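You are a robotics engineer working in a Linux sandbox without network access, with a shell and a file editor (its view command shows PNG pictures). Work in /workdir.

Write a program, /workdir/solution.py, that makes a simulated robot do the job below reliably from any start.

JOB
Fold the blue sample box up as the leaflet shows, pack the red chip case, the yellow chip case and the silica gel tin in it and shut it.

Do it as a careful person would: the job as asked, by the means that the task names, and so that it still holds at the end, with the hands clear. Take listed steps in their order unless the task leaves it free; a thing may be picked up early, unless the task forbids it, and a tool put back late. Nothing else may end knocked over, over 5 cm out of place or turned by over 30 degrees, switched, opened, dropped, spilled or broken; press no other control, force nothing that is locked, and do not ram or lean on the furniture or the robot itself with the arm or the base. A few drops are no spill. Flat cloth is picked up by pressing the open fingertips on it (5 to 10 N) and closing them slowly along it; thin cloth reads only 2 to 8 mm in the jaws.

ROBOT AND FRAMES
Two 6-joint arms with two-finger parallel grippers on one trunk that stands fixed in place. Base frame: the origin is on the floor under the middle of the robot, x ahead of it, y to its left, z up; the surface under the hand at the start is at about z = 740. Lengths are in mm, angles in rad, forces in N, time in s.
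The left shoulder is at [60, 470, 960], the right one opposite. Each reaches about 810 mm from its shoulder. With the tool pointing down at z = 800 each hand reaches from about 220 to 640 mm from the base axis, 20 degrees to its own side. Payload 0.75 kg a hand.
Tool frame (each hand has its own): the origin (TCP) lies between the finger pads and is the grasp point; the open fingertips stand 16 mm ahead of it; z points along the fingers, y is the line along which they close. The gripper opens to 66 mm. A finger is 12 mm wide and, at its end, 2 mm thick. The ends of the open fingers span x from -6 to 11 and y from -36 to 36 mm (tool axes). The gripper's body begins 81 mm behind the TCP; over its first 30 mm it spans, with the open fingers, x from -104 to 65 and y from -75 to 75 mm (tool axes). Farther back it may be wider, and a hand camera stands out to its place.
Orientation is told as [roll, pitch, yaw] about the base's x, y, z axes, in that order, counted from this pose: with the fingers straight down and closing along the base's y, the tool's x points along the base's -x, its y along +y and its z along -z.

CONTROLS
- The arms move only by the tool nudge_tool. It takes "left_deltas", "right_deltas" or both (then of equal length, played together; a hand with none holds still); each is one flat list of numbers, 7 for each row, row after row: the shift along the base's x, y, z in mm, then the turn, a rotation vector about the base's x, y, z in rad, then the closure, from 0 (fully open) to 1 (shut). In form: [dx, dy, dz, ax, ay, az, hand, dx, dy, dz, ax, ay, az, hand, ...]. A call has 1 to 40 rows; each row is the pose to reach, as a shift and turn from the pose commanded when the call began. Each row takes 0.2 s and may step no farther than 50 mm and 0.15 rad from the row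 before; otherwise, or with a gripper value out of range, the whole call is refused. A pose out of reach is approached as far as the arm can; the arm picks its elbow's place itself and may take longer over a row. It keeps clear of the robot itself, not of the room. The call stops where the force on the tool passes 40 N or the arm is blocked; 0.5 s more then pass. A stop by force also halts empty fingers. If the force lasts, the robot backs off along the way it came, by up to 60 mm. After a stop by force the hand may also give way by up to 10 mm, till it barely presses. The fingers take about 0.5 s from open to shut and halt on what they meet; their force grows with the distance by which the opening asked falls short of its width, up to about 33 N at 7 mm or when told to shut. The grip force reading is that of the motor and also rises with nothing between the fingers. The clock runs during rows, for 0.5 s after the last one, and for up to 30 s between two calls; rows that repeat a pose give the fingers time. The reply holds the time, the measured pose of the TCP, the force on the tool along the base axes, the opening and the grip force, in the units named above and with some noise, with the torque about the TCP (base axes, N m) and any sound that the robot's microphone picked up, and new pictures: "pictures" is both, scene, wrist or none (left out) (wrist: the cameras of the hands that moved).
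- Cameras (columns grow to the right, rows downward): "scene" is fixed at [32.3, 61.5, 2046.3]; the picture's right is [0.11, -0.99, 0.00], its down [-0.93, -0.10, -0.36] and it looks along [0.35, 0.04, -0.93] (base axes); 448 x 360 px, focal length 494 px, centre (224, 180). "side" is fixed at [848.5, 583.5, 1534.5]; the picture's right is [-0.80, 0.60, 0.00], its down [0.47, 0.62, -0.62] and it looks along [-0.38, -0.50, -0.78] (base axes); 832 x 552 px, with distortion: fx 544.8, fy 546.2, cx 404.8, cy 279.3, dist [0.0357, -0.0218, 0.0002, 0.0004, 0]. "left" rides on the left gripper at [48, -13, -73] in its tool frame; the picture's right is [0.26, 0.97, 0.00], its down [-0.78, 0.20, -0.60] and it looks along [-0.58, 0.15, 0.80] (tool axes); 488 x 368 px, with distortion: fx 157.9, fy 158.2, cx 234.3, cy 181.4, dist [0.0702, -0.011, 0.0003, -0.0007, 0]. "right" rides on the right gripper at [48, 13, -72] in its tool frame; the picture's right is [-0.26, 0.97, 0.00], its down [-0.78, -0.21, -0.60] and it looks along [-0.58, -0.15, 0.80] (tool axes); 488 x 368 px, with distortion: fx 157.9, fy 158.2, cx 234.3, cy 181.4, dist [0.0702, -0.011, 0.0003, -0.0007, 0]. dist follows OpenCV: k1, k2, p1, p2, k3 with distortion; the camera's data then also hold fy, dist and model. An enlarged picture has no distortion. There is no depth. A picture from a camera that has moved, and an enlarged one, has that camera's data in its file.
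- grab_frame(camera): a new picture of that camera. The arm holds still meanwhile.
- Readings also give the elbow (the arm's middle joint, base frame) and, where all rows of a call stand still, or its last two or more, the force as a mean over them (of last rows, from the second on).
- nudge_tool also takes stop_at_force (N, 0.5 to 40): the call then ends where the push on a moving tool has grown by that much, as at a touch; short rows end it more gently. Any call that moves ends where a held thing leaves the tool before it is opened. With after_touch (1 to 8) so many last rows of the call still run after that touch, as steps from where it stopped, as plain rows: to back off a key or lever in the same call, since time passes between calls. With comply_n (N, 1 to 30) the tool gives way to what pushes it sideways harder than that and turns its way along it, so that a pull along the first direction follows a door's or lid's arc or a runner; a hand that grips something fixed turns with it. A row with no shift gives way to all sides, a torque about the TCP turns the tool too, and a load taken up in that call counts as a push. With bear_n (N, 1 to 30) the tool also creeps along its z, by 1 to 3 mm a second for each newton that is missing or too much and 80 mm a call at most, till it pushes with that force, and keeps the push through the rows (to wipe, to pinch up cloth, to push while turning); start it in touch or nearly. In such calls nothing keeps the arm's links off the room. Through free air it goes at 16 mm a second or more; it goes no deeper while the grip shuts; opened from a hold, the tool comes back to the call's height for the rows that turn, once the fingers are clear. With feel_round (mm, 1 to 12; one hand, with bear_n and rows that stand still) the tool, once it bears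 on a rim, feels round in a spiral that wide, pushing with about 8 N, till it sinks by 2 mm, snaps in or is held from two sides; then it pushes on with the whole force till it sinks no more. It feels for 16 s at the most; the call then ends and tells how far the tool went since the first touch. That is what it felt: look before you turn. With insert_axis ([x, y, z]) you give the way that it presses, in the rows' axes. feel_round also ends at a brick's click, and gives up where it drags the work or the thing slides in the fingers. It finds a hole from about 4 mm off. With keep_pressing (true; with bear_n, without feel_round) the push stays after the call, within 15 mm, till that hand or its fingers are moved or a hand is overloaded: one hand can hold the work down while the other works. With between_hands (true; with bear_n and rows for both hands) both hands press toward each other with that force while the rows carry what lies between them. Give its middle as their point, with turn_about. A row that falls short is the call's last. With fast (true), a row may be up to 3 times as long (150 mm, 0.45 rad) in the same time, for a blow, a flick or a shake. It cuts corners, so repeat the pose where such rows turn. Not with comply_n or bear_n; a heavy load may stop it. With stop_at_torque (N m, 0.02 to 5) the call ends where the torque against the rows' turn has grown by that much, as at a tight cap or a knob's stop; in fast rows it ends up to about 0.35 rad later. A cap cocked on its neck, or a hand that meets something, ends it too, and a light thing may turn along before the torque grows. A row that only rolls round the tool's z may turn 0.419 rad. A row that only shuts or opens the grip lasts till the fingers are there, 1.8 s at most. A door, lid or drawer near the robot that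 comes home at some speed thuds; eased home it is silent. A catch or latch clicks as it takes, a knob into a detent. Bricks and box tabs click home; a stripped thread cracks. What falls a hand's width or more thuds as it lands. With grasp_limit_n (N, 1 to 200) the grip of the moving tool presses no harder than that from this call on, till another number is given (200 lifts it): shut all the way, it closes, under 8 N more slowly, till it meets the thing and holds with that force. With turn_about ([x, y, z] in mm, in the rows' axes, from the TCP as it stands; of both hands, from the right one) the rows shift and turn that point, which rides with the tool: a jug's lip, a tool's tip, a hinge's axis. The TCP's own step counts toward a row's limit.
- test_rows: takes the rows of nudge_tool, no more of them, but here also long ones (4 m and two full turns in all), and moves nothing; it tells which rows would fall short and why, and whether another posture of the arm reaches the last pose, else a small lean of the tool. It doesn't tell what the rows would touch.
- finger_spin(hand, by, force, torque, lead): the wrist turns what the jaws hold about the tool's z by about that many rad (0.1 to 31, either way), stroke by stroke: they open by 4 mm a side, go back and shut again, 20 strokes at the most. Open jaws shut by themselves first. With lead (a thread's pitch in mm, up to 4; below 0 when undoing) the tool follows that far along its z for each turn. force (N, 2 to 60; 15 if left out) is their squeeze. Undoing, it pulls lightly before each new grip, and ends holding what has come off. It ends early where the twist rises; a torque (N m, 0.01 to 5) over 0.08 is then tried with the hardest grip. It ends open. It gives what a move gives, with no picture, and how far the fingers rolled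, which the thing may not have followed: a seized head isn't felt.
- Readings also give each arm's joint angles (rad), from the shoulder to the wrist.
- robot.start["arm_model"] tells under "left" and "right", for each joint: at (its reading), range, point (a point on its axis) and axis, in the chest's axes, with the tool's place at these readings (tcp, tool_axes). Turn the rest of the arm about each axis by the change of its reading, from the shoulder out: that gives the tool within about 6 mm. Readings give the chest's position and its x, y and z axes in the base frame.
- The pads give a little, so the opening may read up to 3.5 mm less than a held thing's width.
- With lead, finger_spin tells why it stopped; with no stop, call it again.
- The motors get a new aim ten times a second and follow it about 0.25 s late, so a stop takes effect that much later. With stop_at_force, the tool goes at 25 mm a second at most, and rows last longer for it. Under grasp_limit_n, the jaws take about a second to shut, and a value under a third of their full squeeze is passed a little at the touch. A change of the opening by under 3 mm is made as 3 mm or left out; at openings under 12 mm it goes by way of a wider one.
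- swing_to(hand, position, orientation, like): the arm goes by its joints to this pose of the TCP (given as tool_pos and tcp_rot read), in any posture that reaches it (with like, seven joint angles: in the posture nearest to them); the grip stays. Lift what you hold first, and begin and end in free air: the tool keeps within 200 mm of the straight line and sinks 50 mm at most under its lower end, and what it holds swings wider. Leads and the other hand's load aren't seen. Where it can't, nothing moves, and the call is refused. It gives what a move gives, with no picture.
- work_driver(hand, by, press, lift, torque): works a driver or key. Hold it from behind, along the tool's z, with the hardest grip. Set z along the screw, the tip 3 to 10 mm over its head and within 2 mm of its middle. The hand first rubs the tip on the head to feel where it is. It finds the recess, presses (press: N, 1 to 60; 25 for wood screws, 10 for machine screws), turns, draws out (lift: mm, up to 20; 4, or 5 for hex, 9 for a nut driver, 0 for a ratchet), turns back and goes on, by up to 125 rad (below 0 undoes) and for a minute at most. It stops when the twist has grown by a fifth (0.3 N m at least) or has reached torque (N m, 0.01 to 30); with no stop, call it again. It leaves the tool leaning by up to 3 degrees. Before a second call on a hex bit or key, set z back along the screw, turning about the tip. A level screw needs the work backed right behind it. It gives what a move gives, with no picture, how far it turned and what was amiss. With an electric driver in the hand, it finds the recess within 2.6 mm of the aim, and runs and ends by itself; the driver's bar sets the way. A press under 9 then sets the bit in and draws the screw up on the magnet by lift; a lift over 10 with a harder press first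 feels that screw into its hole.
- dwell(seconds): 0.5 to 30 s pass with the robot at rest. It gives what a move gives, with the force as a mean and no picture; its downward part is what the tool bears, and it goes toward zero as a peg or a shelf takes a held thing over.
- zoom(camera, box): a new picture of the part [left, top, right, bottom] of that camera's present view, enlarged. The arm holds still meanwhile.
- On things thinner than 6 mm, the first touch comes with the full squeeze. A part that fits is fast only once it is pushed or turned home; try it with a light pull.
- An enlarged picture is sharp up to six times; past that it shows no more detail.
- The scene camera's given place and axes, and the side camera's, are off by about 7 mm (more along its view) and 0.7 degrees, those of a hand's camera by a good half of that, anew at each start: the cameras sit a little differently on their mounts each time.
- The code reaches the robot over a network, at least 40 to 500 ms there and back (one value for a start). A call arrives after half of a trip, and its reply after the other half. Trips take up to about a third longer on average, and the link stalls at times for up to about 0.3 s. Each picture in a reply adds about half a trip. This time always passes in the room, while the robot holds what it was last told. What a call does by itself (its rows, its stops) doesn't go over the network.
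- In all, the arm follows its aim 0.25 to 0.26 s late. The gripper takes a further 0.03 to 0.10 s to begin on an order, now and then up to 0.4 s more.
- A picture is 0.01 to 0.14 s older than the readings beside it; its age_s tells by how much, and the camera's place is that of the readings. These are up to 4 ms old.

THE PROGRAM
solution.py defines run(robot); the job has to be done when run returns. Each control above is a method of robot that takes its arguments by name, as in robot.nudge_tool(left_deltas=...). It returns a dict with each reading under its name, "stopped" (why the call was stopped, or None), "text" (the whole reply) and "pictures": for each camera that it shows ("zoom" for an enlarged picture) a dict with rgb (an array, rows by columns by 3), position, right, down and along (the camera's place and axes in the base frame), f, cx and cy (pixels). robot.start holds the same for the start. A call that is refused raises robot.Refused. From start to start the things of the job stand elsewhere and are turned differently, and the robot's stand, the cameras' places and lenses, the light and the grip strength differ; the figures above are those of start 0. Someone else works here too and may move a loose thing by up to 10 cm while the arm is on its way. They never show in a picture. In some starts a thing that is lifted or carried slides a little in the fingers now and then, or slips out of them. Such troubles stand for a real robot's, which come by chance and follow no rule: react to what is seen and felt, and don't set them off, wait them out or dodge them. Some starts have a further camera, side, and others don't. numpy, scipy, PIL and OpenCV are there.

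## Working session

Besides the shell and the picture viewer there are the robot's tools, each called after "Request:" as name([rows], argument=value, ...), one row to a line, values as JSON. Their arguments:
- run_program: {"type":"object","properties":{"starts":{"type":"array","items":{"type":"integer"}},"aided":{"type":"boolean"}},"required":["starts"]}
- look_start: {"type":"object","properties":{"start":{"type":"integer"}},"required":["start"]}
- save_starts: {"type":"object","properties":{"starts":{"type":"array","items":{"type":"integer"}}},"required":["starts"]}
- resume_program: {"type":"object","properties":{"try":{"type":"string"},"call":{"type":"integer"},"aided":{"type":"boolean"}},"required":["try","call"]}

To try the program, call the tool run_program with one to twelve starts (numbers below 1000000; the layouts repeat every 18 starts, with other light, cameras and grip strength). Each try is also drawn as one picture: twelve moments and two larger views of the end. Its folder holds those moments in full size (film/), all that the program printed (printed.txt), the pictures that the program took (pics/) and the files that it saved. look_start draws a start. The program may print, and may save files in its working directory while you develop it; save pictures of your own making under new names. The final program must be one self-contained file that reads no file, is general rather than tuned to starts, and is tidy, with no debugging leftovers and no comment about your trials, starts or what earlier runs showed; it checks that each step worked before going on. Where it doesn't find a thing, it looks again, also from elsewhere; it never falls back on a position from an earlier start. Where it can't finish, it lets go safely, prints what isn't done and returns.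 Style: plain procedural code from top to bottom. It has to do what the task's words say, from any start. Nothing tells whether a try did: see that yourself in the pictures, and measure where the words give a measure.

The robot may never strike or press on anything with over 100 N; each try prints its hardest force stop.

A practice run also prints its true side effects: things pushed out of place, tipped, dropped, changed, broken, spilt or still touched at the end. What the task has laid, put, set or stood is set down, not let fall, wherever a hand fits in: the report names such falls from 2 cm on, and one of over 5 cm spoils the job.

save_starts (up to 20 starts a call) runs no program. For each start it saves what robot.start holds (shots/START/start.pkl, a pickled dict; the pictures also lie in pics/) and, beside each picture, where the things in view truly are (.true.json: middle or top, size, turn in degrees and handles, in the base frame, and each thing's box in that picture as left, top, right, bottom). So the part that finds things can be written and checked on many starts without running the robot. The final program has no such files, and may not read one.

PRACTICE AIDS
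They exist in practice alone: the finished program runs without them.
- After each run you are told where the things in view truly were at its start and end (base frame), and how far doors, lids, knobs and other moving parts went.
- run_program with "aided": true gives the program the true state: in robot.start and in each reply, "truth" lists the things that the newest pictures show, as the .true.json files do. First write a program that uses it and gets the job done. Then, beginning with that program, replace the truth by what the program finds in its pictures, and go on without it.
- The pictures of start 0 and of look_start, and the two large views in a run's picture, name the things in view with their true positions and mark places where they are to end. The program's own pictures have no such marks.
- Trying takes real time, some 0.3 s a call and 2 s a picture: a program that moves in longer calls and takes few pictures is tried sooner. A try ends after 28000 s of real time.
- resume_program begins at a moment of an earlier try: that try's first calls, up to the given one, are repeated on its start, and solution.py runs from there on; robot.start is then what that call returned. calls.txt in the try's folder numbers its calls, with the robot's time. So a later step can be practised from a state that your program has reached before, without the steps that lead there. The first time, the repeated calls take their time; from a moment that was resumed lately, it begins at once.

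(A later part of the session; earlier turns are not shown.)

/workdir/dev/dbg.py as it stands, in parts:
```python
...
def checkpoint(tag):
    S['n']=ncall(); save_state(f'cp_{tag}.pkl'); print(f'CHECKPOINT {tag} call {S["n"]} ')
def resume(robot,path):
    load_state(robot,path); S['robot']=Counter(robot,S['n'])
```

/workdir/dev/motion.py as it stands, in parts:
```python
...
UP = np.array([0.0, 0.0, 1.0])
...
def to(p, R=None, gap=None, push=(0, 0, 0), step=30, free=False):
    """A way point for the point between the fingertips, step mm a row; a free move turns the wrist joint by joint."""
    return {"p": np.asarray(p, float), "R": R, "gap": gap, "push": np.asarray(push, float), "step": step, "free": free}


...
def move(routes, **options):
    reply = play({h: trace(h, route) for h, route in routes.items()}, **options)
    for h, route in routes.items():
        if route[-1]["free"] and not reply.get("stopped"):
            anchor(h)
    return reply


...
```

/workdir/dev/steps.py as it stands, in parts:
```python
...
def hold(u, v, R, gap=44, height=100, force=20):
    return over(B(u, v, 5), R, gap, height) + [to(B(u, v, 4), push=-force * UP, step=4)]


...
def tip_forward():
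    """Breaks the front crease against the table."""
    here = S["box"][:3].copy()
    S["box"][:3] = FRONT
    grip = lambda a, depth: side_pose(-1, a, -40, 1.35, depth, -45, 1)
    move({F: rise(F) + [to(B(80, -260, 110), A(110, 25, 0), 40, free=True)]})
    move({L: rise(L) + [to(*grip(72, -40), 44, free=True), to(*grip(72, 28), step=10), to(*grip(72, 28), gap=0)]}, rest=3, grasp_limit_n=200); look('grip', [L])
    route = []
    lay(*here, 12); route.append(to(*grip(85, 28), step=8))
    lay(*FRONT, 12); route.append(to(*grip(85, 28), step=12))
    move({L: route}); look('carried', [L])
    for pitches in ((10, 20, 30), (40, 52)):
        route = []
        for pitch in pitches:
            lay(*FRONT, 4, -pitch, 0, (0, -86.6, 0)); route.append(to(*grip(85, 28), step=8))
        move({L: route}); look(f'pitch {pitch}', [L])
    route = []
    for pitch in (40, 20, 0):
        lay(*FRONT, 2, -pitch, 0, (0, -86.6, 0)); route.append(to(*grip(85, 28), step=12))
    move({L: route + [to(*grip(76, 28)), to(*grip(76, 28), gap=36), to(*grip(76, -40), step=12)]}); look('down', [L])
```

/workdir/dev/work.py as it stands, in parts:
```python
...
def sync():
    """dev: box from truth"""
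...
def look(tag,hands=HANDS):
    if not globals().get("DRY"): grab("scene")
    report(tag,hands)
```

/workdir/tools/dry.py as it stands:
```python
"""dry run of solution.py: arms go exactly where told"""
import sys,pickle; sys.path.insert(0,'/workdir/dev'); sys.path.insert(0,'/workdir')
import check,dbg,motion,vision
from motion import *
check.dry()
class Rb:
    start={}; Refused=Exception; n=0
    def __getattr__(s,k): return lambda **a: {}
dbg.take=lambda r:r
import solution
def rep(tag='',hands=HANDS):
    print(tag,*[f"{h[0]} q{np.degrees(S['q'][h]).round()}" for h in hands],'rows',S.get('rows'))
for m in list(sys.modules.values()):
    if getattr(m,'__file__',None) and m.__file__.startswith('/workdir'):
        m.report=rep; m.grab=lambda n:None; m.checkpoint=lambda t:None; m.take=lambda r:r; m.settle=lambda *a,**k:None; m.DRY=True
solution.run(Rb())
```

Request:
resume_program(try="028_start0", call=37, aided=true)

```text
start 0: the program ran to its end; ended at 231 s after 40 calls; force stops 3, the hardest at 43 N; side effects: flat box is still touched; picture: runs/031_start0/film.png
truly, at the start (base frame, mm): blue sample box middle [434.0, 20.0, 741.0], turned -3.0 degrees; red chip case middle [616.0, -199.0, 749.0], turned -67.0 degrees; blue sample box inside top [434.0, 22.0, 743.0], turned -3.0 degrees; yellow chip case middle [430.0, -234.0, 749.0], turned 151.0 degrees; silica gel tin middle [633.0, 447.0, 748.0], turned -105.0 degrees; blue sample box left front ear middle [322.0, -87.0, 741.0], turned to -0.0 degrees (shut 90.0, open 0.0); blue sample box left lid wing middle [347.0, 247.0, 741.0], turned to 0.0 degrees (shut 90.0, open 0.0); blue sample box wall top middle [428.0, -121.0, 741.0], turned to -0.0 degrees (shut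 90.0, open 0.0); blue sample box inner wall middle [426.0, -149.0, 741.0], turned to -0.0 degrees (shut 90.0, open 0.0); blue sample box front wall middle [429.0, -92.0, 741.0], turned to -0.0 degrees (shut 90.0, open 0.0); blue sample box left back ear middle [332.0, 137.0, 741.0], turned to 0.0 degrees (shut 90.0, open 0.0); blue sample box lid middle [443.0, 239.0, 741.0], turned to 0.0 degrees (shut 90.0, open 0.0); blue sample box back wall middle [439.0, 132.0, 741.0], turned to -0.0 degrees (shut 90.0, open 0.0); blue sample box left side middle [327.0, 25.0, 741.0], turned to -0.0 degrees (shut 90.0, open 0.0); blue sample box lid flap middle [448.0, 342.0, 741.0], turned to 0.0 degrees (shut 90.0, open 0.0); blue sample box right lid wing middle [540.0, 238.0, 741.0], turned to 0.0 degrees (shut 90.0, open 0.0)
truly, at the end (base frame, mm): blue sample box middle [401.0, 23.0, 741.0], turned -47.0 degrees; red chip case middle [616.0, -199.0, 749.0], turned -67.0 degrees; blue sample box inside top [402.0, 24.0, 743.0], turned -47.0 degrees; yellow chip case middle [430.0, -234.0, 749.0], turned 151.0 degrees; silica gel tin middle [633.0, 447.0, 748.0], turned -105.0 degrees; blue sample box left side middle [345.0, 82.0, 767.0], turned to 89.5 degrees (shut 90.0, open 0.0); blue sample box left back ear middle [430.0, 123.0, 767.0], turned to 76.4 degrees (shut 90.0, open 0.0); blue sample box back wall middle [483.0, 99.0, 742.0], turned to 0.0 degrees (shut 90.0, open 0.0); blue sample box right side middle [458.0, -39.0, 767.0], turned to 85.3 degrees (shut 90.0, open 0.0); blue sample box left front ear middle [298.0, 0.0, 767.0], turned to 74.9 degrees (shut 90.0, open 0.0); blue sample box right back ear middle [539.0, 38.0, 767.0], turned to 1.0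 degrees (shut 90.0, open 0.0); blue sample box front wall middle [318.0, -54.0, 741.0], turned to -0.0 degrees (shut 90.0, open 0.0); blue sample box wall top middle [297.0, -73.0, 742.0], turned to 0.0 degrees (shut 90.0, open 0.0); blue sample box right front ear middle [372.0, -80.0, 769.0], turned to 75.2 degrees (shut 90.0, open 0.0); blue sample box inner wall middle [276.0, -93.0, 742.0], turned to -0.0 degrees (shut 90.0, open 0.0); blue sample box lid middle [562.0, 172.0, 742.0], turned to -0.0 degrees (shut 90.0, open 0.0)
truly, parts that move: blue sample box left front ear turns from 90 (shut) to 0 (open) degrees: -0 at the start, -37.7 to 139.9 on the way, 74.9 at the end; blue sample box left lid wing turns from 90 (shut) to 0 (open) degrees: 0 at the start, 0 to 0.2 on the way, 0.2 at the end; blue sample box wall top turns from 90 (shut) to 0 (open) degrees: -0 at the start, -0 to -0 on the way, 0 at the end; blue sample box inner wall turns from 90 (shut) to 0 (open) degrees: -0 at the start, -0 to -0 on the way, -0 at the end; blue sample box front wall turns from 90 (shut) to 0 (open) degrees: -0 at the start, -0 to 1.4 on the way, -0 at the end; blue sample box left back ear turns from 90 (shut) to 0 (open) degrees: 0 at the start, -38.2 to 142.6 on the way, 76.4 at the end; blue sample box lid turns from 90 (shut) to 0 (open) degrees: 0 at the start, 0 to 4 on the way, -0 at the end; blue sample box back wall turns from 90 (shut) to 0 (open) degrees: -0 at the start, -6 to 5.1 on the way, 0 at the end
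r=-4 lfear=-4 lside=138 rbear=-2 rfear=-2 rside=136
pushed 150 t=133 | l [-50,0,25] e[-2,0,1] 0d F[-10,1,12] g0.0 | r [56,0,25] e[8,0,1] 1d F[6,-5,10] g0.0 | [403,18,741]-46.0 lbear=-16 lfear=-16 lside=144 rbear=-12 rfear=-12 rside=142
STOPPED stopped in row 6 (left hand): the force on the tool passed its limit at 40 N (the readings are from after the stop); the commanded pose is now the measured one
pushed 160 t=135 | l [-47,0,24] e[-2,0,6] 1d F[-5,1,7] g0.0 | r [58,1,25] e[13,1,7] 1d F[1,-3,5] g0.0 | [404,17,741]-46.0 lbear=-25 lfear=-24 lside=147 rbear=-18 rfear=-18 rside=143
STOPPED stopped in row 5 (left hand): the force on the tool passed its limit at 40 N (the readings are from after the stop); the commanded pose is now the measured one
pushed 170 t=137 | l [-45,0,23] e[-2,0,12] 1d F[-5,1,6] g0.0 | r [59,2,24] e[17,2,13] 1d F[1,-2,4] g0.0 | [406,16,741]-45.0 lbear=-31 lfear=-31 lside=149 rbear=-21 rfear=-21 rside=144
STOPPED stopped in row 7 (left hand): the force on the tool passed its limit at 43 N (the readings are from after the stop); the commanded pose is now the measured one
pushed 178 t=139 | l [-42,1,22] e[0,1,16] 1d F[-5,1,7] g0.0 | r [61,3,23] e[20,3,17] 1d F[0,-2,5] g0.0 | [408,15,741]-45.0 lbear=-38 lfear=-38 lside=151 rbear=-25 rfear=-25 rside=146
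free t=146 | [399,20,742]-47.0 lbear=-27 lfear=-27 lside=91 rbear=-14 rfear=-13 rside=88
CHECKPOINT pushed call 54 
   ANCHOR left [-1.  1. -4.] [ 0. -1. -0.]
ear -1 1 to 150 t=164 | l [-37,47,30] e[1,3,-1] 1d F[5,2,0] g0.0 | [400,21,741]-47.0 lbear=143 lfear=-27 lside=92 rbear=-14 rfear=-13 rside=88
  free t=168 | [400,21,741]-47.0 lbear=76 lfear=-27 lside=87 rbear=-14 rfear=-13 rside=88
   LIMIT left [ 30.  35.  32.  14.  46. -37.] [ 38.  66.  82.  36.  55. 115.]
ear 1 1 to 150 t=182 | l [61,122,43] e[4,69,12] 6d F[4,13,5] g0.0 | [399,22,744]-47.0 pitch-1 roll-0 bwall=-6 lbear=76 lfear=-27 lside=87 rbear=17 rfear=-13 rside=112
  free t=187 | [399,23,741]-47.0 lbear=76 lfear=-27 lside=87 rfear=-13 rside=88
   ANCHOR right [-2.  2. -5.] [-0. -1. -0.]
ear 1 -1 to 150 t=209 | r [29,-52,32] e[-3,-2,1] 0d F[0,0,0] g0.0 | [400,23,741]-47.0 lbear=76 lfear=-27 lside=87 rfear=141 rside=92
  free t=214 | [400,23,741]-47.0 lbear=76 lfear=-27 lside=87 rfear=75 rside=85
ear -1 -1 to 150 t=226 | r [-57,-57,31] e[-1,-4,0] 1d F[1,-4,0] g0.0 | [401,23,741]-47.0 lbear=76 lfear=140 lside=92 rfear=75 rside=85
  free t=230 | [401,23,741]-47.0 lbear=76 lfear=75 lside=90 rfear=75 rside=85
CHECKPOINT ears call 77
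```

```bash
cd /workdir; head -5 runs/031_start0/printed.txt; grep -h "free t" runs/02[4-7]_start0/printed.txt | head; grep -h -B1 "free" runs/02[5-7]_start0/printed.txt | cut -c1-220 | head -40
```

```text
pushed 130 t=128 | l [-59,0,33] e[0,0,-1] 0d F[-2,1,1] g0.0 | r [65,0,33] e[7,0,-1] 0d F[4,1,1] g0.0 | [403,18,741]-46.0 lside=128 rside=125
pushed 140 t=131 | l [-53,0,29] e[-1,0,-1] 1d F[-4,0,4] g0.0 | r [59,0,28] e[6,0,-1] 1d F[4,0,3] g0.0 | [403,18,741]-46.0 lbear=-4 lfear=-4 lside=138 rbear=-2 rfear=-2 rside=136
pushed 150 t=133 | l [-50,0,25] e[-2,0,1] 0d F[-10,1,12] g0.0 | r [56,0,25] e[8,0,1] 1d F[6,-5,10] g0.0 | [403,18,741]-46.0 lbear=-16 lfear=-16 lside=144 rbear=-12 rfear=-12 rside=142
STOPPED stopped in row 6 (left hand): the force on the tool passed its limit at 40 N (the readings are from after the stop); the commanded pose is now the measured one
pushed 160 t=135 | l [-47,0,24] e[-2,0,6] 1d F[-5,1,7] g0.0 | r [58,1,25] e[13,1,7] 1d F[1,-3,5] g0.0 | [404,17,741]-46.0 lbear=-25 lfear=-24 lside=147 rbear=-18 rfear=-18 rside=143
   free t=109 | [381,137,835]-49.0 t43 lside=21
   free t=121 | [382,136,834]-48.0 t43 lside=32
   free t=143 | [382,136,836]-48.0 t42 lside=33
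   free t=156 | [383,132,841]-48.0 t36 lside=39
   free t=172 | [388,128,850]-48.0 t31 lside=43
   free t=205 | [387,128,848]-48.0 t31 lside=44
   free t=219 | [388,125,850]-48.0 t28 lside=47
   free t=243 | [389,124,857]-47.0 t24 lside=51
   free t=258 | [390,122,859]-47.0 t23 lside=52
    free t=153 | [405,4,741]-46.0 t0 lside=62
65 t=100 | l [-90,30,30] e[3,0,6] 1d F[0,0,0] g1.9 | [398,10,750]-46.0 t4 bwall=3 lside=54 rbear=3 rside=2
   free t=109 | [381,137,835]-49.0 t43 lside=21
to 80 0 t=115 | l [-82,30,32] e[4,0,6] 2d F[-1,0,0] g1.9 | [399,121,749]-46.0 t4 bwall=3 lside=75 rbear=3
   free t=121 | [382,136,834]-48.0 t43 lside=32
to 80 10 t=126 | l [-83,31,32] e[3,1,7] 1d F[-2,-1,0] g1.9 | [399,122,749]-46.0 t3 bwall=2 lside=75 rbear=3
   free t=143 | [382,136,836]-48.0 t42 lside=33
to 110 0 t=148 | l [-69,29,30] e[3,-1,6] 1d F[-1,-2,0] g1.9 | [399,120,748]-45.0 t3 bwall=2 lbear=-2 lside=106 rbear=2
   free t=156 | [383,132,841]-48.0 t36 lside=39
to 110 3 t=161 | l [-69,30,31] e[4,0,7] 1d F[0,0,0] g1.9 | [401,120,748]-45.0 t3 bwall=2 lbear=-2 lside=106 rbear=3
   free t=172 | [388,128,850]-48.0 t31 lside=43
to 110 20 t=178 | l [-70,30,31] e[3,0,7] 1d F[2,0,1] g1.9 | [400,121,749]-44.0 t3 bwall=2 lbear=-3 lside=107 rbear=2
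   free t=205 | [387,128,848]-48.0 t31 lside=44
to 130 0 t=211 | l [-62,30,27] e[3,0,7] 1d F[2,2,-1] g1.9 | [400,120,747]-43.0 t3 bwall=2 lbear=-2 lside=126 rbear=2
   free t=219 | [388,125,850]-48.0 t28 lside=47
to 130 10 t=225 | l [-62,31,28] e[2,1,7] 1d F[-4,-1,0] g1.9 | [400,121,748]-43.0 t3 bwall=2 lbear=-2 lside=127 rbear=2
   free t=243 | [389,124,857]-47.0 t24 lside=51
to 136 0 t=250 | l [-60,31,26] e[3,1,8] 1d F[-2,0,0] g1.9 | [400,121,748]-43.0 t3 bwall=2 lbear=-2 lside=132 rbear=2
   free t=258 | [390,122,859]-47.0 t23 lside=52
--
to 90 0 t=149 | l [-84,39,45] e[0,-1,4] 1d F[-2,1,0] g0.0 | [404,5,741]-46.0 t0 lside=94
    free t=153 | [405,4,741]-46.0 t0 lside=62
to 110 0 t=157 | l [-69,40,45] e[2,0,5] 1d F[-3,-1,1] g0.0 | [411,2,741]-50.0 t0 lside=101
    free t=161 | [411,2,741]-50.0 t0 lside=59
to 110 10 t=165 | l [-70,39,46] e[1,-1,6] 1d F[-3,0,0] g0.0 | [411,2,741]-50.0 t0 lside=100
    free t=180 | [412,1,741]-50.0 t0 lside=59
to 130 0 t=184 | l [-58,39,39] e[0,-1,5] 1d F[-4,-1,2] g0.0 | [412,1,741]-50.0 t0 lside=116
    free t=187 | [412,1,741]-51.0 t0 lside=64
to 150 0 t=191 | l [-46,39,31] e[2,-1,7] 1d F[-3,0,2] g0.0 | [412,1,741]-51.0 t0 lside=135
    free t=195 | [414,0,741]-52.0 t0 lside=73
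to 165 0 t=201 | l [-39,39,27] e[5,-1,13] 2d F[-7,1,6] g0.0 | [415,-1,741]-52.0 t0 lbear=-16 lfear=-16 lside=142
    free t=205 | [415,-1,741]-52.0 t0 lbear=-3 lfear=-3 lside=80
to 175 0 t=211 | l [-36,38,25] e[6,-2,17] 2d F[-5,-1,9] g0.0 | [416,-2,741]-53.0 t0 lbear=-25 lfear=-25 lside=145
    free t=215 | [416,-2,741]-53.0 t0 lbear=-9 lfear=-9 lside=84
to 175 10 t=221 | l [-36,38,23] e[6,-2,15] 2d F[-8,-1,11] g0.0 | [417,-3,741]-54.0 t0 lbear=-28 lfear=-28 lside=146
    free t=235 | [418,-3,741]-54.0 t0 lbear=-13 lfear=-13 lside=87
--
pushed 146 t=127 | l [-52,1,26] e[-2,1,-1] 1d F[-2,1,1] g0.0 | r [49,-2,25] e[-1,-2,-1] 0d F[1,2,-2] g0.0 | [423,5,742]-43.0 t0 lside=48
free t=131 | [423,5,742]-43.0 t0 lside=46
--
ear -1 1 to 150 t=149 | l [-39,45,30] e[0,1,-1] 0d F[2,0,-2] g0.0 | [431,-2,741]-48.0 t0 lside=36
```

```bash
cd /workdir
python - <<'E'
s=open('dev/steps.py').read()
s=s.replace("grip(72, -40)","grip(88, -40)").replace("grip(72, 28)","grip(88, 28)").replace("grip(85, 28)","grip(100, 28)").replace("grip(76, 28)","grip(90, 28)").replace("grip(76, -40)","grip(90, -40)").replace("(40, 52)","(40, 56)")
s+='''

def front_point(a, r):
    return B(0, -86.6 - r * np.cos(rad(a)), 1.35 + r * np.sin(rad(a)))


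def leading(v, z, tilt, gap, **k):
    """The finger that is ahead at this place."""
    R = A(90, tilt, 90)
    return to(B(0, v, z) - gap / 2 * D(0, np.cos(rad(tilt)), np.sin(rad(tilt))), R, gap, **k)


def raise_front():
    V = D(0, 1, 0)
    R = A(105, 42, 90)
    move({L: hold(0, 62, A(-80, 30, 180), 40), F: [to(B(0, -215, 60), R, 0, free=True), to(B(0, -208, 9), step=12)]}); look('under')
    move({F: [to(front_point(a, r), step=6) for a, r in ((4, 104), (12, 99), (25, 92), (40, 84), (55, 80))]}); look('55')
    move({F: [to(front_point(70, 82), A(90, 35, 90), step=8), leading(-92, 88, 30, 0, step=8)]}); look('up')
'''
open('dev/steps.py','w').write(s)
E
cat > solution.py <<'E'
import sys,pickle,time; sys.path.insert(0,'/workdir/dev')
from steps import *
def run(robot):
    resume(robot,'/workdir/runs/031_start0/cp_ears.pkl')
    sync()
    tip_forward(); sync(); checkpoint('tipped')
    raise_front(); sync(); checkpoint('raised')
    V=D(0,1,0)
    for psi,r,t,g,f in ((10,40,30,20,6),(25,40,30,40,7),(45,40,25,60,4),(70,40,20,66,3),(90,38,15,66,4),(105,38,10,66,8),(120,38,5,66,6),(140,36,0,66,4)):
        push=f*D(0,np.cos(rad(psi)),-np.sin(rad(psi)))
        move({F:[leading(-86.6+r*np.sin(rad(psi)),52.35+r*np.cos(rad(psi)),t,g,push=push,step=6)],L:[to(B(0,62,4),push=-20*UP-(push@V)*V)]}); look(f'psi {psi}')
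    checkpoint('rolled')
    move({F:[to(B(0,-83,20),gap=30,step=6)],L:[to(B(0,62,4),push=-20*UP)]},rest=2); look('30')
    r=move({F:[to(B(0,-83,20),gap=0,step=6)]},rest=3); look('shut'); print(r.get('text'))
    move({F:[to(B(0,-83,20),gap=40),to(B(0,-83,90),step=12)]}); look('off')
    checkpoint('front')
E
python tools/dry.py
```

```text
grip l q[  41.   45.   89.   56.   60. -127.] rows 72
carried l q[  44.   43.   91.   67.   47. -100.] rows 84
pitch 30 l q[ 54.  46.  70.  23.  58. -51.] rows 95
   REACH left 10.8
   LIMIT left [ 56.  48.  17.   2.  64. -46.] [ 63.  70.  64.  18. 100. -32.]
pitch 56 l q[ 63.  70.  17.   2. 100. -32.] rows 105
down l q[  45.   31.   99.   67.   40. -104.] rows 128
under l q[35. 43. 90. 47. 36. 90.] r q[ 25.  33. 122.  85.  37. -46.] rows 172
55 l q[35. 43. 90. 47. 36. 90.] r q[ 34.  29. 110.  71.  36. -19.] rows 196
up l q[35. 43. 90. 47. 36. 90.] r q[ 43.  27. 101.  36.  29.  34.] rows 208
psi 10 l q[35. 43. 90. 47. 36. 90.] r q[44. 28. 99. 33. 29. 38.] rows 216
psi 25 l q[35. 43. 90. 47. 36. 90.] r q[44. 29. 99. 33. 28. 38.] rows 223
psi 45 l q[35. 43. 90. 47. 36. 90.] r q[45. 32. 95. 25. 32. 45.] rows 230
psi 70 l q[35. 43. 90. 47. 36. 90.] r q[46. 35. 89. 17. 38. 54.] rows 238
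psi 90 l q[35. 43. 90. 47. 36. 90.] r q[47. 39. 85. 12. 43. 60.] rows 245
psi 105 l q[35. 43. 90. 47. 36. 90.] r q[48. 41. 80.  7. 49. 64.] rows 252
psi 120 l q[35. 43. 90. 47. 36. 90.] r q[49. 44. 75.  4. 55. 67.] rows 259
psi 140 l q[35. 43. 90. 47. 36. 90.] r q[50. 46. 73.  1. 61. 69.] rows 266
30 l q[35. 43. 90. 47. 36. 90.] r q[50. 49. 68.  1. 62. 69.] rows 274
shut l q[35. 43. 90. 47. 36. 90.] r q[50. 49. 68.  1. 62. 69.] rows 281
None
off l q[35. 43. 90. 47. 36. 90.] r q[50. 43. 65.  1. 71. 69.] rows 294
```

```bash
cd /workdir; sed -i 's/side_pose(-1, a, -40, 1.35, depth, -45, 1)/side_pose(-1, a, -40, 1.35, depth, -52, 1)/; s/grip(100, 28)/grip(94, 28)/g' dev/steps.py; python tools/dry.py | head -8
```

```text
grip l q[  38.   48.   88.   61.   65. -132.] rows 72
carried l q[  43.   42.   98.   81.   44. -119.] rows 84
pitch 30 l q[ 53.  41.  81.  30.  46. -63.] rows 95
pitch 56 l q[ 63.  57.  44.   3.  80. -37.] rows 105
down l q[  43.   33.  101.   79.   43. -116.] rows 128
under l q[35. 43. 90. 47. 36. 90.] r q[ 25.  33. 122.  85.  37. -46.] rows 172
55 l q[35. 43. 90. 47. 36. 90.] r q[ 34.  29. 110.  71.  36. -19.] rows 196
up l q[35. 43. 90. 47. 36. 90.] r q[ 43.  27. 101.  36.  29.  34.] rows 208
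```

Request:
resume_program(try="031_start0", call=77, aided=true)

```text
start 0: the program ran to its end; ended at 308 s after 44 calls; force stops 3, the hardest at 43 N; side effects: flat box is still touched; flat box left back ear is still touched; picture: runs/032_start0/film.png
truly, at the start (base frame, mm): blue sample box middle [434.0, 20.0, 741.0], turned -3.0 degrees; red chip case middle [616.0, -199.0, 749.0], turned -67.0 degrees; blue sample box inside top [434.0, 22.0, 743.0], turned -3.0 degrees; yellow chip case middle [430.0, -234.0, 749.0], turned 151.0 degrees; silica gel tin middle [633.0, 447.0, 748.0], turned -105.0 degrees; blue sample box left front ear middle [322.0, -87.0, 741.0], turned to -0.0 degrees (shut 90.0, open 0.0); blue sample box left lid wing middle [347.0, 247.0, 741.0], turned to 0.0 degrees (shut 90.0, open 0.0); blue sample box wall top middle [428.0, -121.0, 741.0], turned to -0.0 degrees (shut 90.0, open 0.0); blue sample box inner wall middle [426.0, -149.0, 741.0], turned to -0.0 degrees (shut 90.0, open 0.0); blue sample box front wall middle [429.0, -92.0, 741.0], turned to -0.0 degrees (shut 90.0, open 0.0); blue sample box left back ear middle [332.0, 137.0, 741.0], turned to 0.0 degrees (shut 90.0, open 0.0); blue sample box lid middle [443.0, 239.0, 741.0], turned to 0.0 degrees (shut 90.0, open 0.0); blue sample box back wall middle [439.0, 132.0, 741.0], turned to -0.0 degrees (shut 90.0, open 0.0); blue sample box left side middle [327.0, 25.0, 741.0], turned to -0.0 degrees (shut 90.0, open 0.0); blue sample box lid flap middle [448.0, 342.0, 741.0], turned to 0.0 degrees (shut 90.0, open 0.0); blue sample box right lid wing middle [540.0, 238.0, 741.0], turned to 0.0 degrees (shut 90.0, open 0.0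)
truly, at the end (base frame, mm): blue sample box middle [423.0, 20.0, 741.0], turned -15.0 degrees; red chip case middle [616.0, -199.0, 749.0], turned -67.0 degrees; blue sample box inside top [423.0, 22.0, 743.0], turned -15.0 degrees; yellow chip case middle [430.0, -234.0, 749.0], turned 151.0 degrees; silica gel tin middle [633.0, 447.0, 748.0], turned -105.0 degrees; blue sample box back wall middle [453.0, 128.0, 742.0], turned to 0.1 degrees (shut 90.0, open 0.0); blue sample box inner wall middle [397.0, -75.0, 802.0], turned to 66.6 degrees (shut 90.0, open 0.0); blue sample box left back ear middle [389.0, 138.0, 768.0], turned to 41.6 degrees (shut 90.0, open 0.0); blue sample box wall top middle [392.0, -95.0, 785.0], turned to 28.6 degrees (shut 90.0, open 0.0); blue sample box front wall middle [396.0, -79.0, 762.0], turned to 51.4 degrees (shut 90.0, open 0.0); blue sample box right front ear middle [452.0, -77.0, 768.0], turned to 85.4 degrees (shut 90.0, open 0.0); blue sample box right back ear middle [532.0, 106.0, 767.0], turned to 1.0 degrees (shut 90.0, open 0.0); blue sample box left front ear middle [349.0, -48.0, 768.0], turned to 85.4 degrees (shut 90.0, open 0.0); blue sample box left side middle [343.0, 42.0, 767.0], turned to 87.6 degrees (shut 90.0, open 0.0); blue sample box right side middle [503.0, -2.0, 767.0], turned to 87.6 degrees (shut 90.0, open 0.0); blue sample box lid middle [481.0, 232.0, 742.0], turned to -0.1 degrees (shut 90.0, open 0.0)
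truly, parts that move: blue sample box left front ear turns from 90 (shut) to 0 (open) degrees: -0 at the start, -37.7 to 139.9 on the way, 85.4 at the end; blue sample box left lid wing turns from 90 (shut) to 0 (open) degrees: 0 at the start, 0 to 0.2 on the way, 0.2 at the end; blue sample box wall top turns from 90 (shut) to 0 (open) degrees: -0 at the start, -0 to 56.6 on the way, 28.6 at the end; blue sample box inner wall turns from 90 (shut) to 0 (open) degrees: -0 at the start, -0 to 122.5 on the way, 66.6 at the end; blue sample box front wall turns from 90 (shut) to 0 (open) degrees: -0 at the start, -0 to 91.8 on the way, 51.4 at the end; blue sample box left back ear turns from 90 (shut) to 0 (open) degrees: 0 at the start, -38.2 to 142.6 on the way, 41.6 at the end; blue sample box lid turns from 90 (shut) to 0 (open) degrees: 0 at the start, -0.1 to 0 on the way, -0.1 at the end; blue sample box back wall turns from 90 (shut) to 0 (open) degrees: -0 at the start, -6 to 0.1 on the way, 0.1 at the end
-2,2] g59.7 | [423,23,741]-15.0 fwall=92 iwall=13 lbear=45 lfear=101 lside=81 rfear=98 rside=78 wtop=30
psi 70 t=291 | l [-1,63,5] e[-1,1,1] 1d F[-3,4,22] g38.3 | r [-4,-77,58] e[-4,3,4] 1d F[-1,0,4] g65.9 | [423,22,741]-15.0 fwall=92 iwall=16 lbear=46 lfear=99 lside=81 rfear=101 rside=80 wtop=50
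psi 90 t=293 | l [0,63,5] e[0,1,1] 0d F[-5,2,22] g38.3 | r [-4,-79,47] e[-4,2,3] 0d F[-3,-2,3] g65.9 | [423,22,741]-15.0 fwall=88 iwall=45 lbear=45 lfear=92 lside=82 rfear=92 rside=83 wtop=50
psi 105 t=295 | l [0,63,5] e[0,1,1] 0d F[-3,1,20] g38.1 | r [-4,-85,35] e[-4,-2,-2] 0d F[-2,0,4] g65.9 | [423,22,741]-15.0 fwall=87 iwall=80 lbear=45 lfear=89 lside=84 rfear=89 rside=84 wtop=42
psi 120 t=297 | l [0,63,5] e[0,1,1] 1d F[-4,-1,22] g38.3 | r [-4,-87,32] e[-4,0,1] 0d F[-1,1,3] g65.9 | [423,22,741]-15.0 fwall=88 iwall=90 lbear=45 lfear=89 lside=84 rfear=89 rside=84 wtop=41
psi 140 t=299 | l [0,63,5] e[0,1,1] 0d F[0,-3,20] g38.3 | r [-4,-91,30] e[-4,5,5] 1d F[-1,4,1] g65.9 | [424,22,741]-15.0 fwall=88 iwall=100 lbear=44 lfear=89 lside=85 rfear=89 rside=85 wtop=41
CHECKPOINT rolled call 115 
30 t=301 | l [0,61,5] e[0,-1,1] 0d F[0,0,19] g38.9 | r [-3,-77,25] e[-3,6,5] 1d F[1,7,4] g30.8 | [423,20,741]-15.0 fwall=89 iwall=105 lbear=43 lfear=89 lside=86 rfear=89 rside=86 wtop=43
shut t=304 | l [0,62,5] e[0,0,1] 0d F[-1,1,19] g38.9 | r [-3,-84,25] e[-3,-1,5] 0d F[-2,-4,3] g8.1 | [423,20,741]-15.0 fwall=91 iwall=122 lbear=42 lfear=90 lside=88 rfear=90 rside=88 wtop=57
time: 304.2
left_tool_pos: [446.3, 93.3, 763.7]
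left_tcp_rot: [0.004, 0.555, 1.515]
left_ft_force: [-0.7, 1.2, 18.9]
left_ft_torque: [-0.13, -0.39, 0.11]
left_finger_gap: 38.9
left_grip_force: 0.0
left_joint angles: [0.604, 0.777, 0.0, 1.518, 0.782, 0.696, 1.541]
left_elbow: [268.0, 325.8, 1131.9]
right_tool_pos: [400.5, -57.8, 782.6]
right_tcp_rot: [0.061, 0.0, -0.345]
right_ft_force: [-3.1, -3.0, 2.6]
right_ft_torque: [-0.34, 0.1, 0.02]
right_finger_gap: 8.1
right_grip_force: 30.1
right_joint angles: [0.873, 0.81, 0.0, 1.251, 0.026, 1.023, 1.204]
right_elbow: [226.2, -272.0, 1124.1]
right joints allow a turn about the tool's z of: [1.745, -4.189]
chest position: [-0.4, 0.0, 959.8]
chest axes: [[1.0, 0.0, 0.0004], [0.0, 1.0, 0.0001], [-0.0004, -0.0001, 1.0]]
stops so far: 3, the hardest at 43 N
off t=308 | l [0,61,5] e[0,-1,1] 1d F[0,0,18] g38.9 | r [-2,-86,89] e[-2,-3,-1] 1d F[0,0,-2] g40.2 | [423,20,741]-15.0 fwall=52 iwall=67 lbear=42 lfear=85 lside=88 rfear=85 rside=88 wtop=29
CHECKPOINT front call 121
```

```bash
cd /workdir; head -16 runs/032_start0/printed.txt | cut -c1-230
```

```text
grip t=248 | l [-84,-40,24] e[-2,0,0] 0d F[-1,0,-1] g1.9 | [399,24,742]-47.0 lbear=76 lfear=75 lside=89 rfear=75 rside=85
carried t=251 | l [-78,-39,25] e[1,1,0] 0d F[3,-3,-2] g1.9 | [420,24,749]-16.0 pitch-0 roll4 lbear=76 lfear=75 lside=91 rfear=75 rside=85
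pitch 30 t=254 | l [-77,-38,30] e[3,2,6] 2d F[-1,1,2] g2.4 | [420,10,792]-15.0 pitch-26 roll1 bwall=-2 fwall=18 iwall=4 lbear=76 lfear=76 lside=88 rfear=75 rside=85 wtop=6
pitch 56 t=256 | l [-79,-37,29] e[1,3,4] 1d F[-5,3,-4] g1.9 | [408,-12,821]-13.0 pitch-46 roll-0 bwall=-2 fwall=44 iwall=4 lbear=76 lfear=88 lside=92 rfear=78 rside=81 wtop=5
down t=262 | l [-83,-39,91] e[-1,1,-2] 0d F[1,-1,-1] g36.2 | [419,23,742]-16.0 fwall=20 lbear=76 lfear=83 lside=90 rfear=74 rside=81
CHECKPOINT tipped call 91 
under t=273 | l [-1,63,5] e[-1,1,1] 0d F[-7,3,25] g38.6 | r [-2,-209,10] e[-2,-1,1] 0d F[-1,1,-1] g0.0 | [419,23,741]-16.0 fwall=18 lbear=40 lfear=80 lside=89 rfear=74 rside=81
55 t=279 | l [1,65,5] e[1,3,1] 0d F[-4,4,22] g38.9 | r [4,-136,69] e[4,-3,2] 1d F[1,-1,0] g0.0 | [423,24,741]-15.0 fwall=49 iwall=8 lbear=44 lfear=81 lside=82 rfear=77 rside=78 wtop=9
up t=282 | l [1,65,5] e[1,3,1] 0d F[-3,2,21] g38.9 | r [1,-97,85] e[1,-5,-3] 1d F[-2,-3,-1] g0.0 | [423,24,741]-15.0 fwall=77 iwall=5 lbear=45 lfear=87 lside=82 rfear=86 rside=78 wtop=6
CHECKPOINT raised call 99 
psi 10 t=285 | l [-1,62,5] e[-1,0,1] 0d F[-4,9,21] g38.6 | r [-5,-87,87] e[-5,1,0] 0d F[0,-2,1] g19.7 | [423,23,741]-15.0 fwall=91 iwall=6 lbear=45 lfear=91 lside=82 rfear=91 rside=78 wtop=7
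psi 25 t=287 | l [-1,62,5] e[-1,0,1] 0d F[-2,6,20] g38.9 | r [-5,-83,82] e[-5,4,4] 1d F[1,-3,0] g40.0 | [423,23,741]-15.0 fwall=91 iwall=12 lbear=45 lfear=97 lside=81 rfear=95 rside=78 wtop=15
psi 45 t=289 | l [-1,63,5] e[-1,1,1] 0d F[-5,4,20] g38.9 | r [-5,-84,71] e[-5,2,3] 1d F[-1,-2,2] g59.7 | [423,23,741]-15.0 fwall=92 iwall=13 lbear=45 lfear=101 lside=81 rfear=98 rside=78 wtop=30
psi 70 t=291 | l [-1,63,5] e[-1,1,1] 1d F[-3,4,22] g38.3 | r [-4,-77,58] e[-4,3,4] 1d F[-1,0,4] g65.9 | [423,22,741]-15.0 fwall=92 iwall=16 lbear=46 lfear=99 lside=81 rfear=101 rside=80 wtop=50
psi 90 t=293 | l [0,63,5] e[0,1,1] 0d F[-5,2,22] g38.3 | r [-4,-79,47] e[-4,2,3] 0d F[-3,-2,3] g65.9 | [423,22,741]-15.0 fwall=88 iwall=45 lbear=45 lfear=92 lside=82 rfear=92 rside=83 wtop=50
psi 105 t=295 | l [0,63,5] e[0,1,1] 0d F[-3,1,20] g38.1 | r [-4,-85,35] e[-4,-2,-2] 0d F[-2,0,4] g65.9 | [423,22,741]-15.0 fwall=87 iwall=80 lbear=45 lfear=89 lside=84 rfear=89 rside=84 wtop=42
```

```bash
cd /workdir
sed -i 's/hold(0, 62, A(-80, 30, 180), 40)/hold(0, 24, A(-80, 28, 180), 40)/; s/(40, 84), (55, 80))/(40, 84), (55, 76))/; s/front_point(70, 82)/front_point(70, 74)/; s/leading(-92, 88, 30, 0, step=8)/leading(-92, 74, 32, 0, step=8)/' dev/steps.py
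cat > solution.py <<'E'
import sys,pickle,time; sys.path.insert(0,'/workdir/dev')
from steps import *
def run(robot):
    resume(robot,'/workdir/runs/032_start0/cp_tipped.pkl')
    sync()
    raise_front(); sync(); checkpoint('raised')
    V=D(0,1,0)
    for psi,r,t,g,f in ((10,22,32,0,8),(25,20,30,0,13),(45,18,25,0,15),(70,17,20,0,18),(90,17,15,0,22)):
        push=f*D(0,np.cos(rad(psi+10)),-np.sin(rad(psi+10)))
        move({F:[leading(-86.6+r*np.sin(rad(psi))-2*np.cos(rad(psi)),52.35+r*np.cos(rad(psi))+1.5*np.sin(rad(psi)),t,g,push=push,step=4)],L:[to(B(0,24,4),push=-20*UP-(push@V)*V)]}); look(f'psi {psi}')
    checkpoint('topped')
    move({F:[leading(-70,58,15,0,step=4)]}); look('eased')
    move({F:[leading(-62,64,15,0,step=4)]}); look('eased')
E
python tools/dry.py
```

```text
under l q[ 40.  46.  84.  41.  37. 100.] r q[ 26.  32. 123.  87.  36. -47.] rows 44
55 l q[ 40.  46.  84.  41.  37. 100.] r q[ 34.  29. 111.  72.  35. -20.] rows 68
up l q[ 40.  46.  84.  41.  37. 100.] r q[ 43.  28. 104.  46.  24.  25.] rows 79
psi 10 l q[ 40.  46.  84.  41.  37. 100.] r q[ 44.  29. 102.  40.  25.  32.] rows 88
psi 25 l q[ 40.  46.  84.  41.  37. 100.] r q[45. 30. 99. 35. 27. 38.] rows 96
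psi 45 l q[ 40.  46.  84.  41.  37. 100.] r q[46. 33. 94. 24. 32. 48.] rows 104
psi 70 l q[ 40.  46.  84.  41.  37. 100.] r q[47. 36. 88. 16. 38. 57.] rows 113
psi 90 l q[ 40.  46.  84.  41.  37. 100.] r q[48. 39. 82. 10. 45. 63.] rows 122
eased l q[ 40.  46.  84.  41.  37. 100.] r q[48. 38. 82. 10. 46. 63.] rows 136
eased l q[ 40.  46.  84.  41.  37. 100.] r q[49. 39. 80. 10. 47. 64.] rows 144
```

```bash
cd /workdir; cat > solution.py <<'E'
import sys,pickle,time; sys.path.insert(0,'/workdir/dev')
from steps import *
def run(robot):
    resume(robot,'/workdir/runs/032_start0/cp_tipped.pkl')
    sync()
    raise_front(); sync(); checkpoint('raised')
    V=D(0,1,0)
    for psi,r,t,g,f in ((0,22,32,36,3),(15,21,32,36,12),(45,18,25,36,15),(70,17,20,36,18),(90,17,15,36,22)):
        push=f*D(0,np.cos(rad(psi+10)),-np.sin(rad(psi+10)))
        move({F:[leading(-86.6+r*np.sin(rad(psi))-2*np.cos(rad(psi)),52.35+r*np.cos(rad(psi))+1.5*np.sin(rad(psi)),t,g,push=push,step=4)],L:[to(B(0,24,4),push=-20*UP-(push@V)*V)]}); look(f'psi {psi}',[F])
    checkpoint('topped')
    for v,z,t,g,f in ((-55,52,10,60,6),(-50,42,5,66,6),(-54,28,0,66,5),(-62,22,0,50,3)):
        move({F:[leading(v,z,t,g,push=-f*UP,step=5)]}); look(f'{v} {z}',[F])
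    r=move({F:[to(B(0,-83,20),gap=0,step=6)],L:[to(B(0,24,4),push=-20*UP)]},rest=3); look('shut',[F]); print([l for l in r.get('text','').split('\n') if 'sound' in l or 'click' in l], [k for k in r])
    move({F:[to(B(0,-83,20),gap=40),to(B(0,-83,90),step=12)]}); look('off')
    checkpoint('front')
E
python tools/dry.py | grep -v rows
```

```text
[] ['pictures']
```

Request:
resume_program(try="032_start0", call=91, aided=true)

```text
start 0: the program ran to its end; ended at 310 s after 31 calls; force stops 0; side effects: flat box is still touched; picture: runs/033_start0/film.png
truly, at the start (base frame, mm): blue sample box middle [434.0, 20.0, 741.0], turned -3.0 degrees; red chip case middle [616.0, -199.0, 749.0], turned -67.0 degrees; blue sample box inside top [434.0, 22.0, 743.0], turned -3.0 degrees; yellow chip case middle [430.0, -234.0, 749.0], turned 151.0 degrees; silica gel tin middle [633.0, 447.0, 748.0], turned -105.0 degrees; blue sample box left front ear middle [322.0, -87.0, 741.0], turned to -0.0 degrees (shut 90.0, open 0.0); blue sample box left lid wing middle [347.0, 247.0, 741.0], turned to 0.0 degrees (shut 90.0, open 0.0); blue sample box wall top middle [428.0, -121.0, 741.0], turned to -0.0 degrees (shut 90.0, open 0.0); blue sample box inner wall middle [426.0, -149.0, 741.0], turned to -0.0 degrees (shut 90.0, open 0.0); blue sample box front wall middle [429.0, -92.0, 741.0], turned to -0.0 degrees (shut 90.0, open 0.0); blue sample box left back ear middle [332.0, 137.0, 741.0], turned to 0.0 degrees (shut 90.0, open 0.0); blue sample box lid middle [443.0, 239.0, 741.0], turned to 0.0 degrees (shut 90.0, open 0.0); blue sample box back wall middle [439.0, 132.0, 741.0], turned to -0.0 degrees (shut 90.0, open 0.0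); blue sample box left side middle [327.0, 25.0, 741.0], turned to -0.0 degrees (shut 90.0, open 0.0); blue sample box lid flap middle [448.0, 342.0, 741.0], turned to 0.0 degrees (shut 90.0, open 0.0); blue sample box right lid wing middle [540.0, 238.0, 741.0], turned to 0.0 degrees (shut 90.0, open 0.0)
truly, at the end (base frame, mm): blue sample box middle [422.0, 21.0, 741.0], turned -16.0 degrees; red chip case middle [616.0, -199.0, 749.0], turned -67.0 degrees; blue sample box inside top [422.0, 22.0, 743.0], turned -16.0 degrees; yellow chip case middle [430.0, -234.0, 749.0], turned 151.0 degrees; silica gel tin middle [633.0, 447.0, 748.0], turned -105.0 degrees; blue sample box inner wall middle [396.0, -74.0, 804.0], turned to 33.2 degrees (shut 90.0, open 0.0); blue sample box wall top middle [390.0, -93.0, 784.0], turned to 56.2 degrees (shut 90.0, open 0.0); blue sample box left back ear middle [394.0, 122.0, 767.0], turned to 76.4 degrees (shut 90.0, open 0.0); blue sample box back wall middle [452.0, 129.0, 742.0], turned to 0.1 degrees (shut 90.0, open 0.0); blue sample box left side middle [343.0, 42.0, 767.0], turned to 90.2 degrees (shut 90.0, open 0.0); blue sample box front wall middle [394.0, -79.0, 761.0], turned to 50.6 degrees (shut 90.0, open 0.0); blue sample box right side middle [501.0, -2.0, 767.0], turned to 87.6 degrees (shut 90.0, open 0.0); blue sample box right front ear middle [450.0, -76.0, 768.0], turned to 85.3 degrees (shut 90.0, open 0.0); blue sample box left front ear middle [349.0, -47.0, 767.0], turned to 87.4 degrees (shut 90.0, open 0.0); blue sample box right back ear middle [531.0, 106.0, 767.0], turned to 1.0 degrees (shut 90.0, open 0.0); blue sample box lid middle [481.0, 232.0, 742.0], turned to -0.1 degrees (shut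 90.0, open 0.0)
truly, parts that move: blue sample box left front ear turns from 90 (shut) to 0 (open) degrees: -0 at the start, -0 to 94 on the way, 87.4 at the end; blue sample box left lid wing turns from 90 (shut) to 0 (open) degrees: 0 at the start, 0 to 0.2 on the way, 0.2 at the end; blue sample box wall top turns from 90 (shut) to 0 (open) degrees: -0 at the start, -0 to 97.2 on the way, 56.2 at the end; blue sample box inner wall turns from 90 (shut) to 0 (open) degrees: -0 at the start, -0 to 65.4 on the way, 33.2 at the end; blue sample box front wall turns from 90 (shut) to 0 (open) degrees: -0 at the start, -0 to 90.8 on the way, 50.6 at the end; blue sample box left back ear turns from 90 (shut) to 0 (open) degrees: 0 at the start, 0 to 76.4 on the way, 76.4 at the end; blue sample box lid turns from 90 (shut) to 0 (open) degrees: 0 at the start, -0.1 to 0 on the way, -0.1 at the end; blue sample box back wall turns from 90 (shut) to 0 (open) degrees: -0 at the start, -2.2 to 0.1 on the way, 0.1 at the end
ear=76 lfear=84 lside=86 rfear=78 rside=78 wtop=8
up t=283 | l [0,27,5] e[0,3,1] 0d F[-3,3,22] g39.2 | r [1,-96,73] e[1,-4,-1] 0d F[-1,-3,-1] g0.0 | [421,23,741]-15.0 fwall=79 iwall=4 lbear=76 lfear=88 lside=85 rfear=87 rside=78 wtop=5
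CHECKPOINT raised call 100 
psi 0 t=285 | r [-3,-103,66] e[-3,1,1] 0d F[0,-2,-1] g35.6 | [422,23,741]-15.0 fwall=87 iwall=4 lbear=76 lfear=89 lside=85 rfear=89 rside=78 wtop=4
psi 15 t=288 | r [-6,-96,65] e[-6,3,1] 0d F[0,-5,1] g35.4 | [422,22,741]-15.0 fwall=91 iwall=6 lbear=76 lfear=92 lside=85 rfear=92 rside=78 wtop=9
psi 45 t=290 | r [-11,-85,59] e[-11,7,0] 1d F[1,0,5] g36.2 | [422,22,741]-15.0 fwall=91 iwall=11 lbear=76 lfear=94 lside=85 rfear=97 rside=79 wtop=41
psi 70 t=292 | r [-11,-89,45] e[-11,0,-8] 1d F[0,2,8] g36.7 | [422,22,741]-15.0 fwall=82 iwall=14 lbear=76 lfear=89 lside=90 rfear=89 rside=90 wtop=92
psi 90 t=295 | r [-10,-88,46] e[-10,-1,-3] 1d F[-4,0,19] g36.7 | [422,22,741]-16.0 fwall=82 iwall=17 lbear=76 lfear=89 lside=90 rfear=89 rside=90 wtop=91
CHECKPOINT topped call 110 
-55 52 t=298 | r [-6,-87,42] e[-6,-3,-5] 1d F[-1,0,1] g60.5 | [422,22,741]-16.0 fwall=85 iwall=22 lbear=76 lfear=89 lside=90 rfear=89 rside=90 wtop=89
-50 42 t=300 | r [-5,-85,35] e[-5,-2,-4] 1d F[-1,-1,2] g65.9 | [422,22,741]-16.0 fwall=88 iwall=25 lbear=76 lfear=90 lside=90 rfear=90 rside=90 wtop=96
-54 28 t=302 | r [-5,-86,28] e[-5,1,0] 0d F[-1,0,1] g65.9 | [422,22,741]-16.0 fwall=88 iwall=38 lbear=76 lfear=90 lside=90 rfear=90 rside=90 wtop=97
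-62 22 t=304 | r [-5,-84,27] e[-5,3,5] 1d F[-1,2,1] g50.2 | [422,22,741]-16.0 fwall=88 iwall=46 lbear=76 lfear=90 lside=90 rfear=90 rside=90 wtop=97
shut t=306 | r [-5,-78,27] e[-5,5,7] 1d F[-3,-3,5] g17.0 | [422,21,741]-16.0 fwall=89 iwall=65 lbear=76 lfear=90 lside=90 rfear=90 rside=90 wtop=95
[] ['stopped', 'text', 'time', 'left_tool_pos', 'left_tcp_rot', 'left_ft_force', 'left_ft_torque', 'left_finger_gap', 'left_grip_force', 'left_joint angles', 'left_elbow', 'right_tool_pos', 'right_tcp_rot', 'right_ft_force', 'right_ft_torque', 'right_finger_gap', 'right_grip_force', 'right_joint angles', 'right_elbow', "left joints allow a turn about the tool's z of", "right joints allow a turn about the tool's z of", 'chest position', 'chest axes', 'stops so far', 'truth', 'pictures']
off t=309 | l [0,24,5] e[0,0,1] 0d F[-2,1,20] g38.6 | r [-1,-84,91] e[-1,-1,1] 0d F[-2,-3,-2] g40.2 | [422,21,741]-16.0 fwall=51 iwall=33 lbear=76 lfear=87 lside=90 rfear=85 rside=88 wtop=56
CHECKPOINT front call 122
```

```bash
cd /workdir
cat > solution.py <<'E'
import sys,pickle,time; sys.path.insert(0,'/workdir/dev')
from steps import *
def run(robot):
    resume(robot,'/workdir/runs/033_start0/cp_topped.pkl')
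    sync()
    move({F:[leading(v,z,t,g,push=-f*UP,step=5) for v,z,t,g,f in ((-55,50,10,60,4),(-48,40,5,66,4),(-48,24,0,66,4),(-48,8,0,66,3))]}); look('down',[F])
    checkpoint('down')
    for g in (40,28,20,0):
        r=move({F:[to(B(0,-87-max(g,9.5)/2+max(g,9.5)*1.0 if g<30 else -75,8),gap=g,step=6)],L:[to(B(0,24,4),push=-20*UP)]},rest=3); look(f'gap {g}',[F]); print([l for l in r.get('text','').split('\n') if 'sound' in l or 'click' in l], [k for k in r if not k.startswith(('left','right','chest'))])
    move({F:[to(B(0,-83,8),gap=40),to(B(0,-83,90),step=12)]}); look('off')
    checkpoint('front')
E
python tools/dry.py | grep -v rows
```

```text
   CLOSE {'hands': (8, 'cam/rail', 1)}
[] ['pictures']
   CLOSE {'hands': (7, 'cam/rail', 0)}
[] ['pictures']
   CLOSE {'hands': (10, 'cam/rail', 0)}
[] ['pictures']
[] ['pictures']
```

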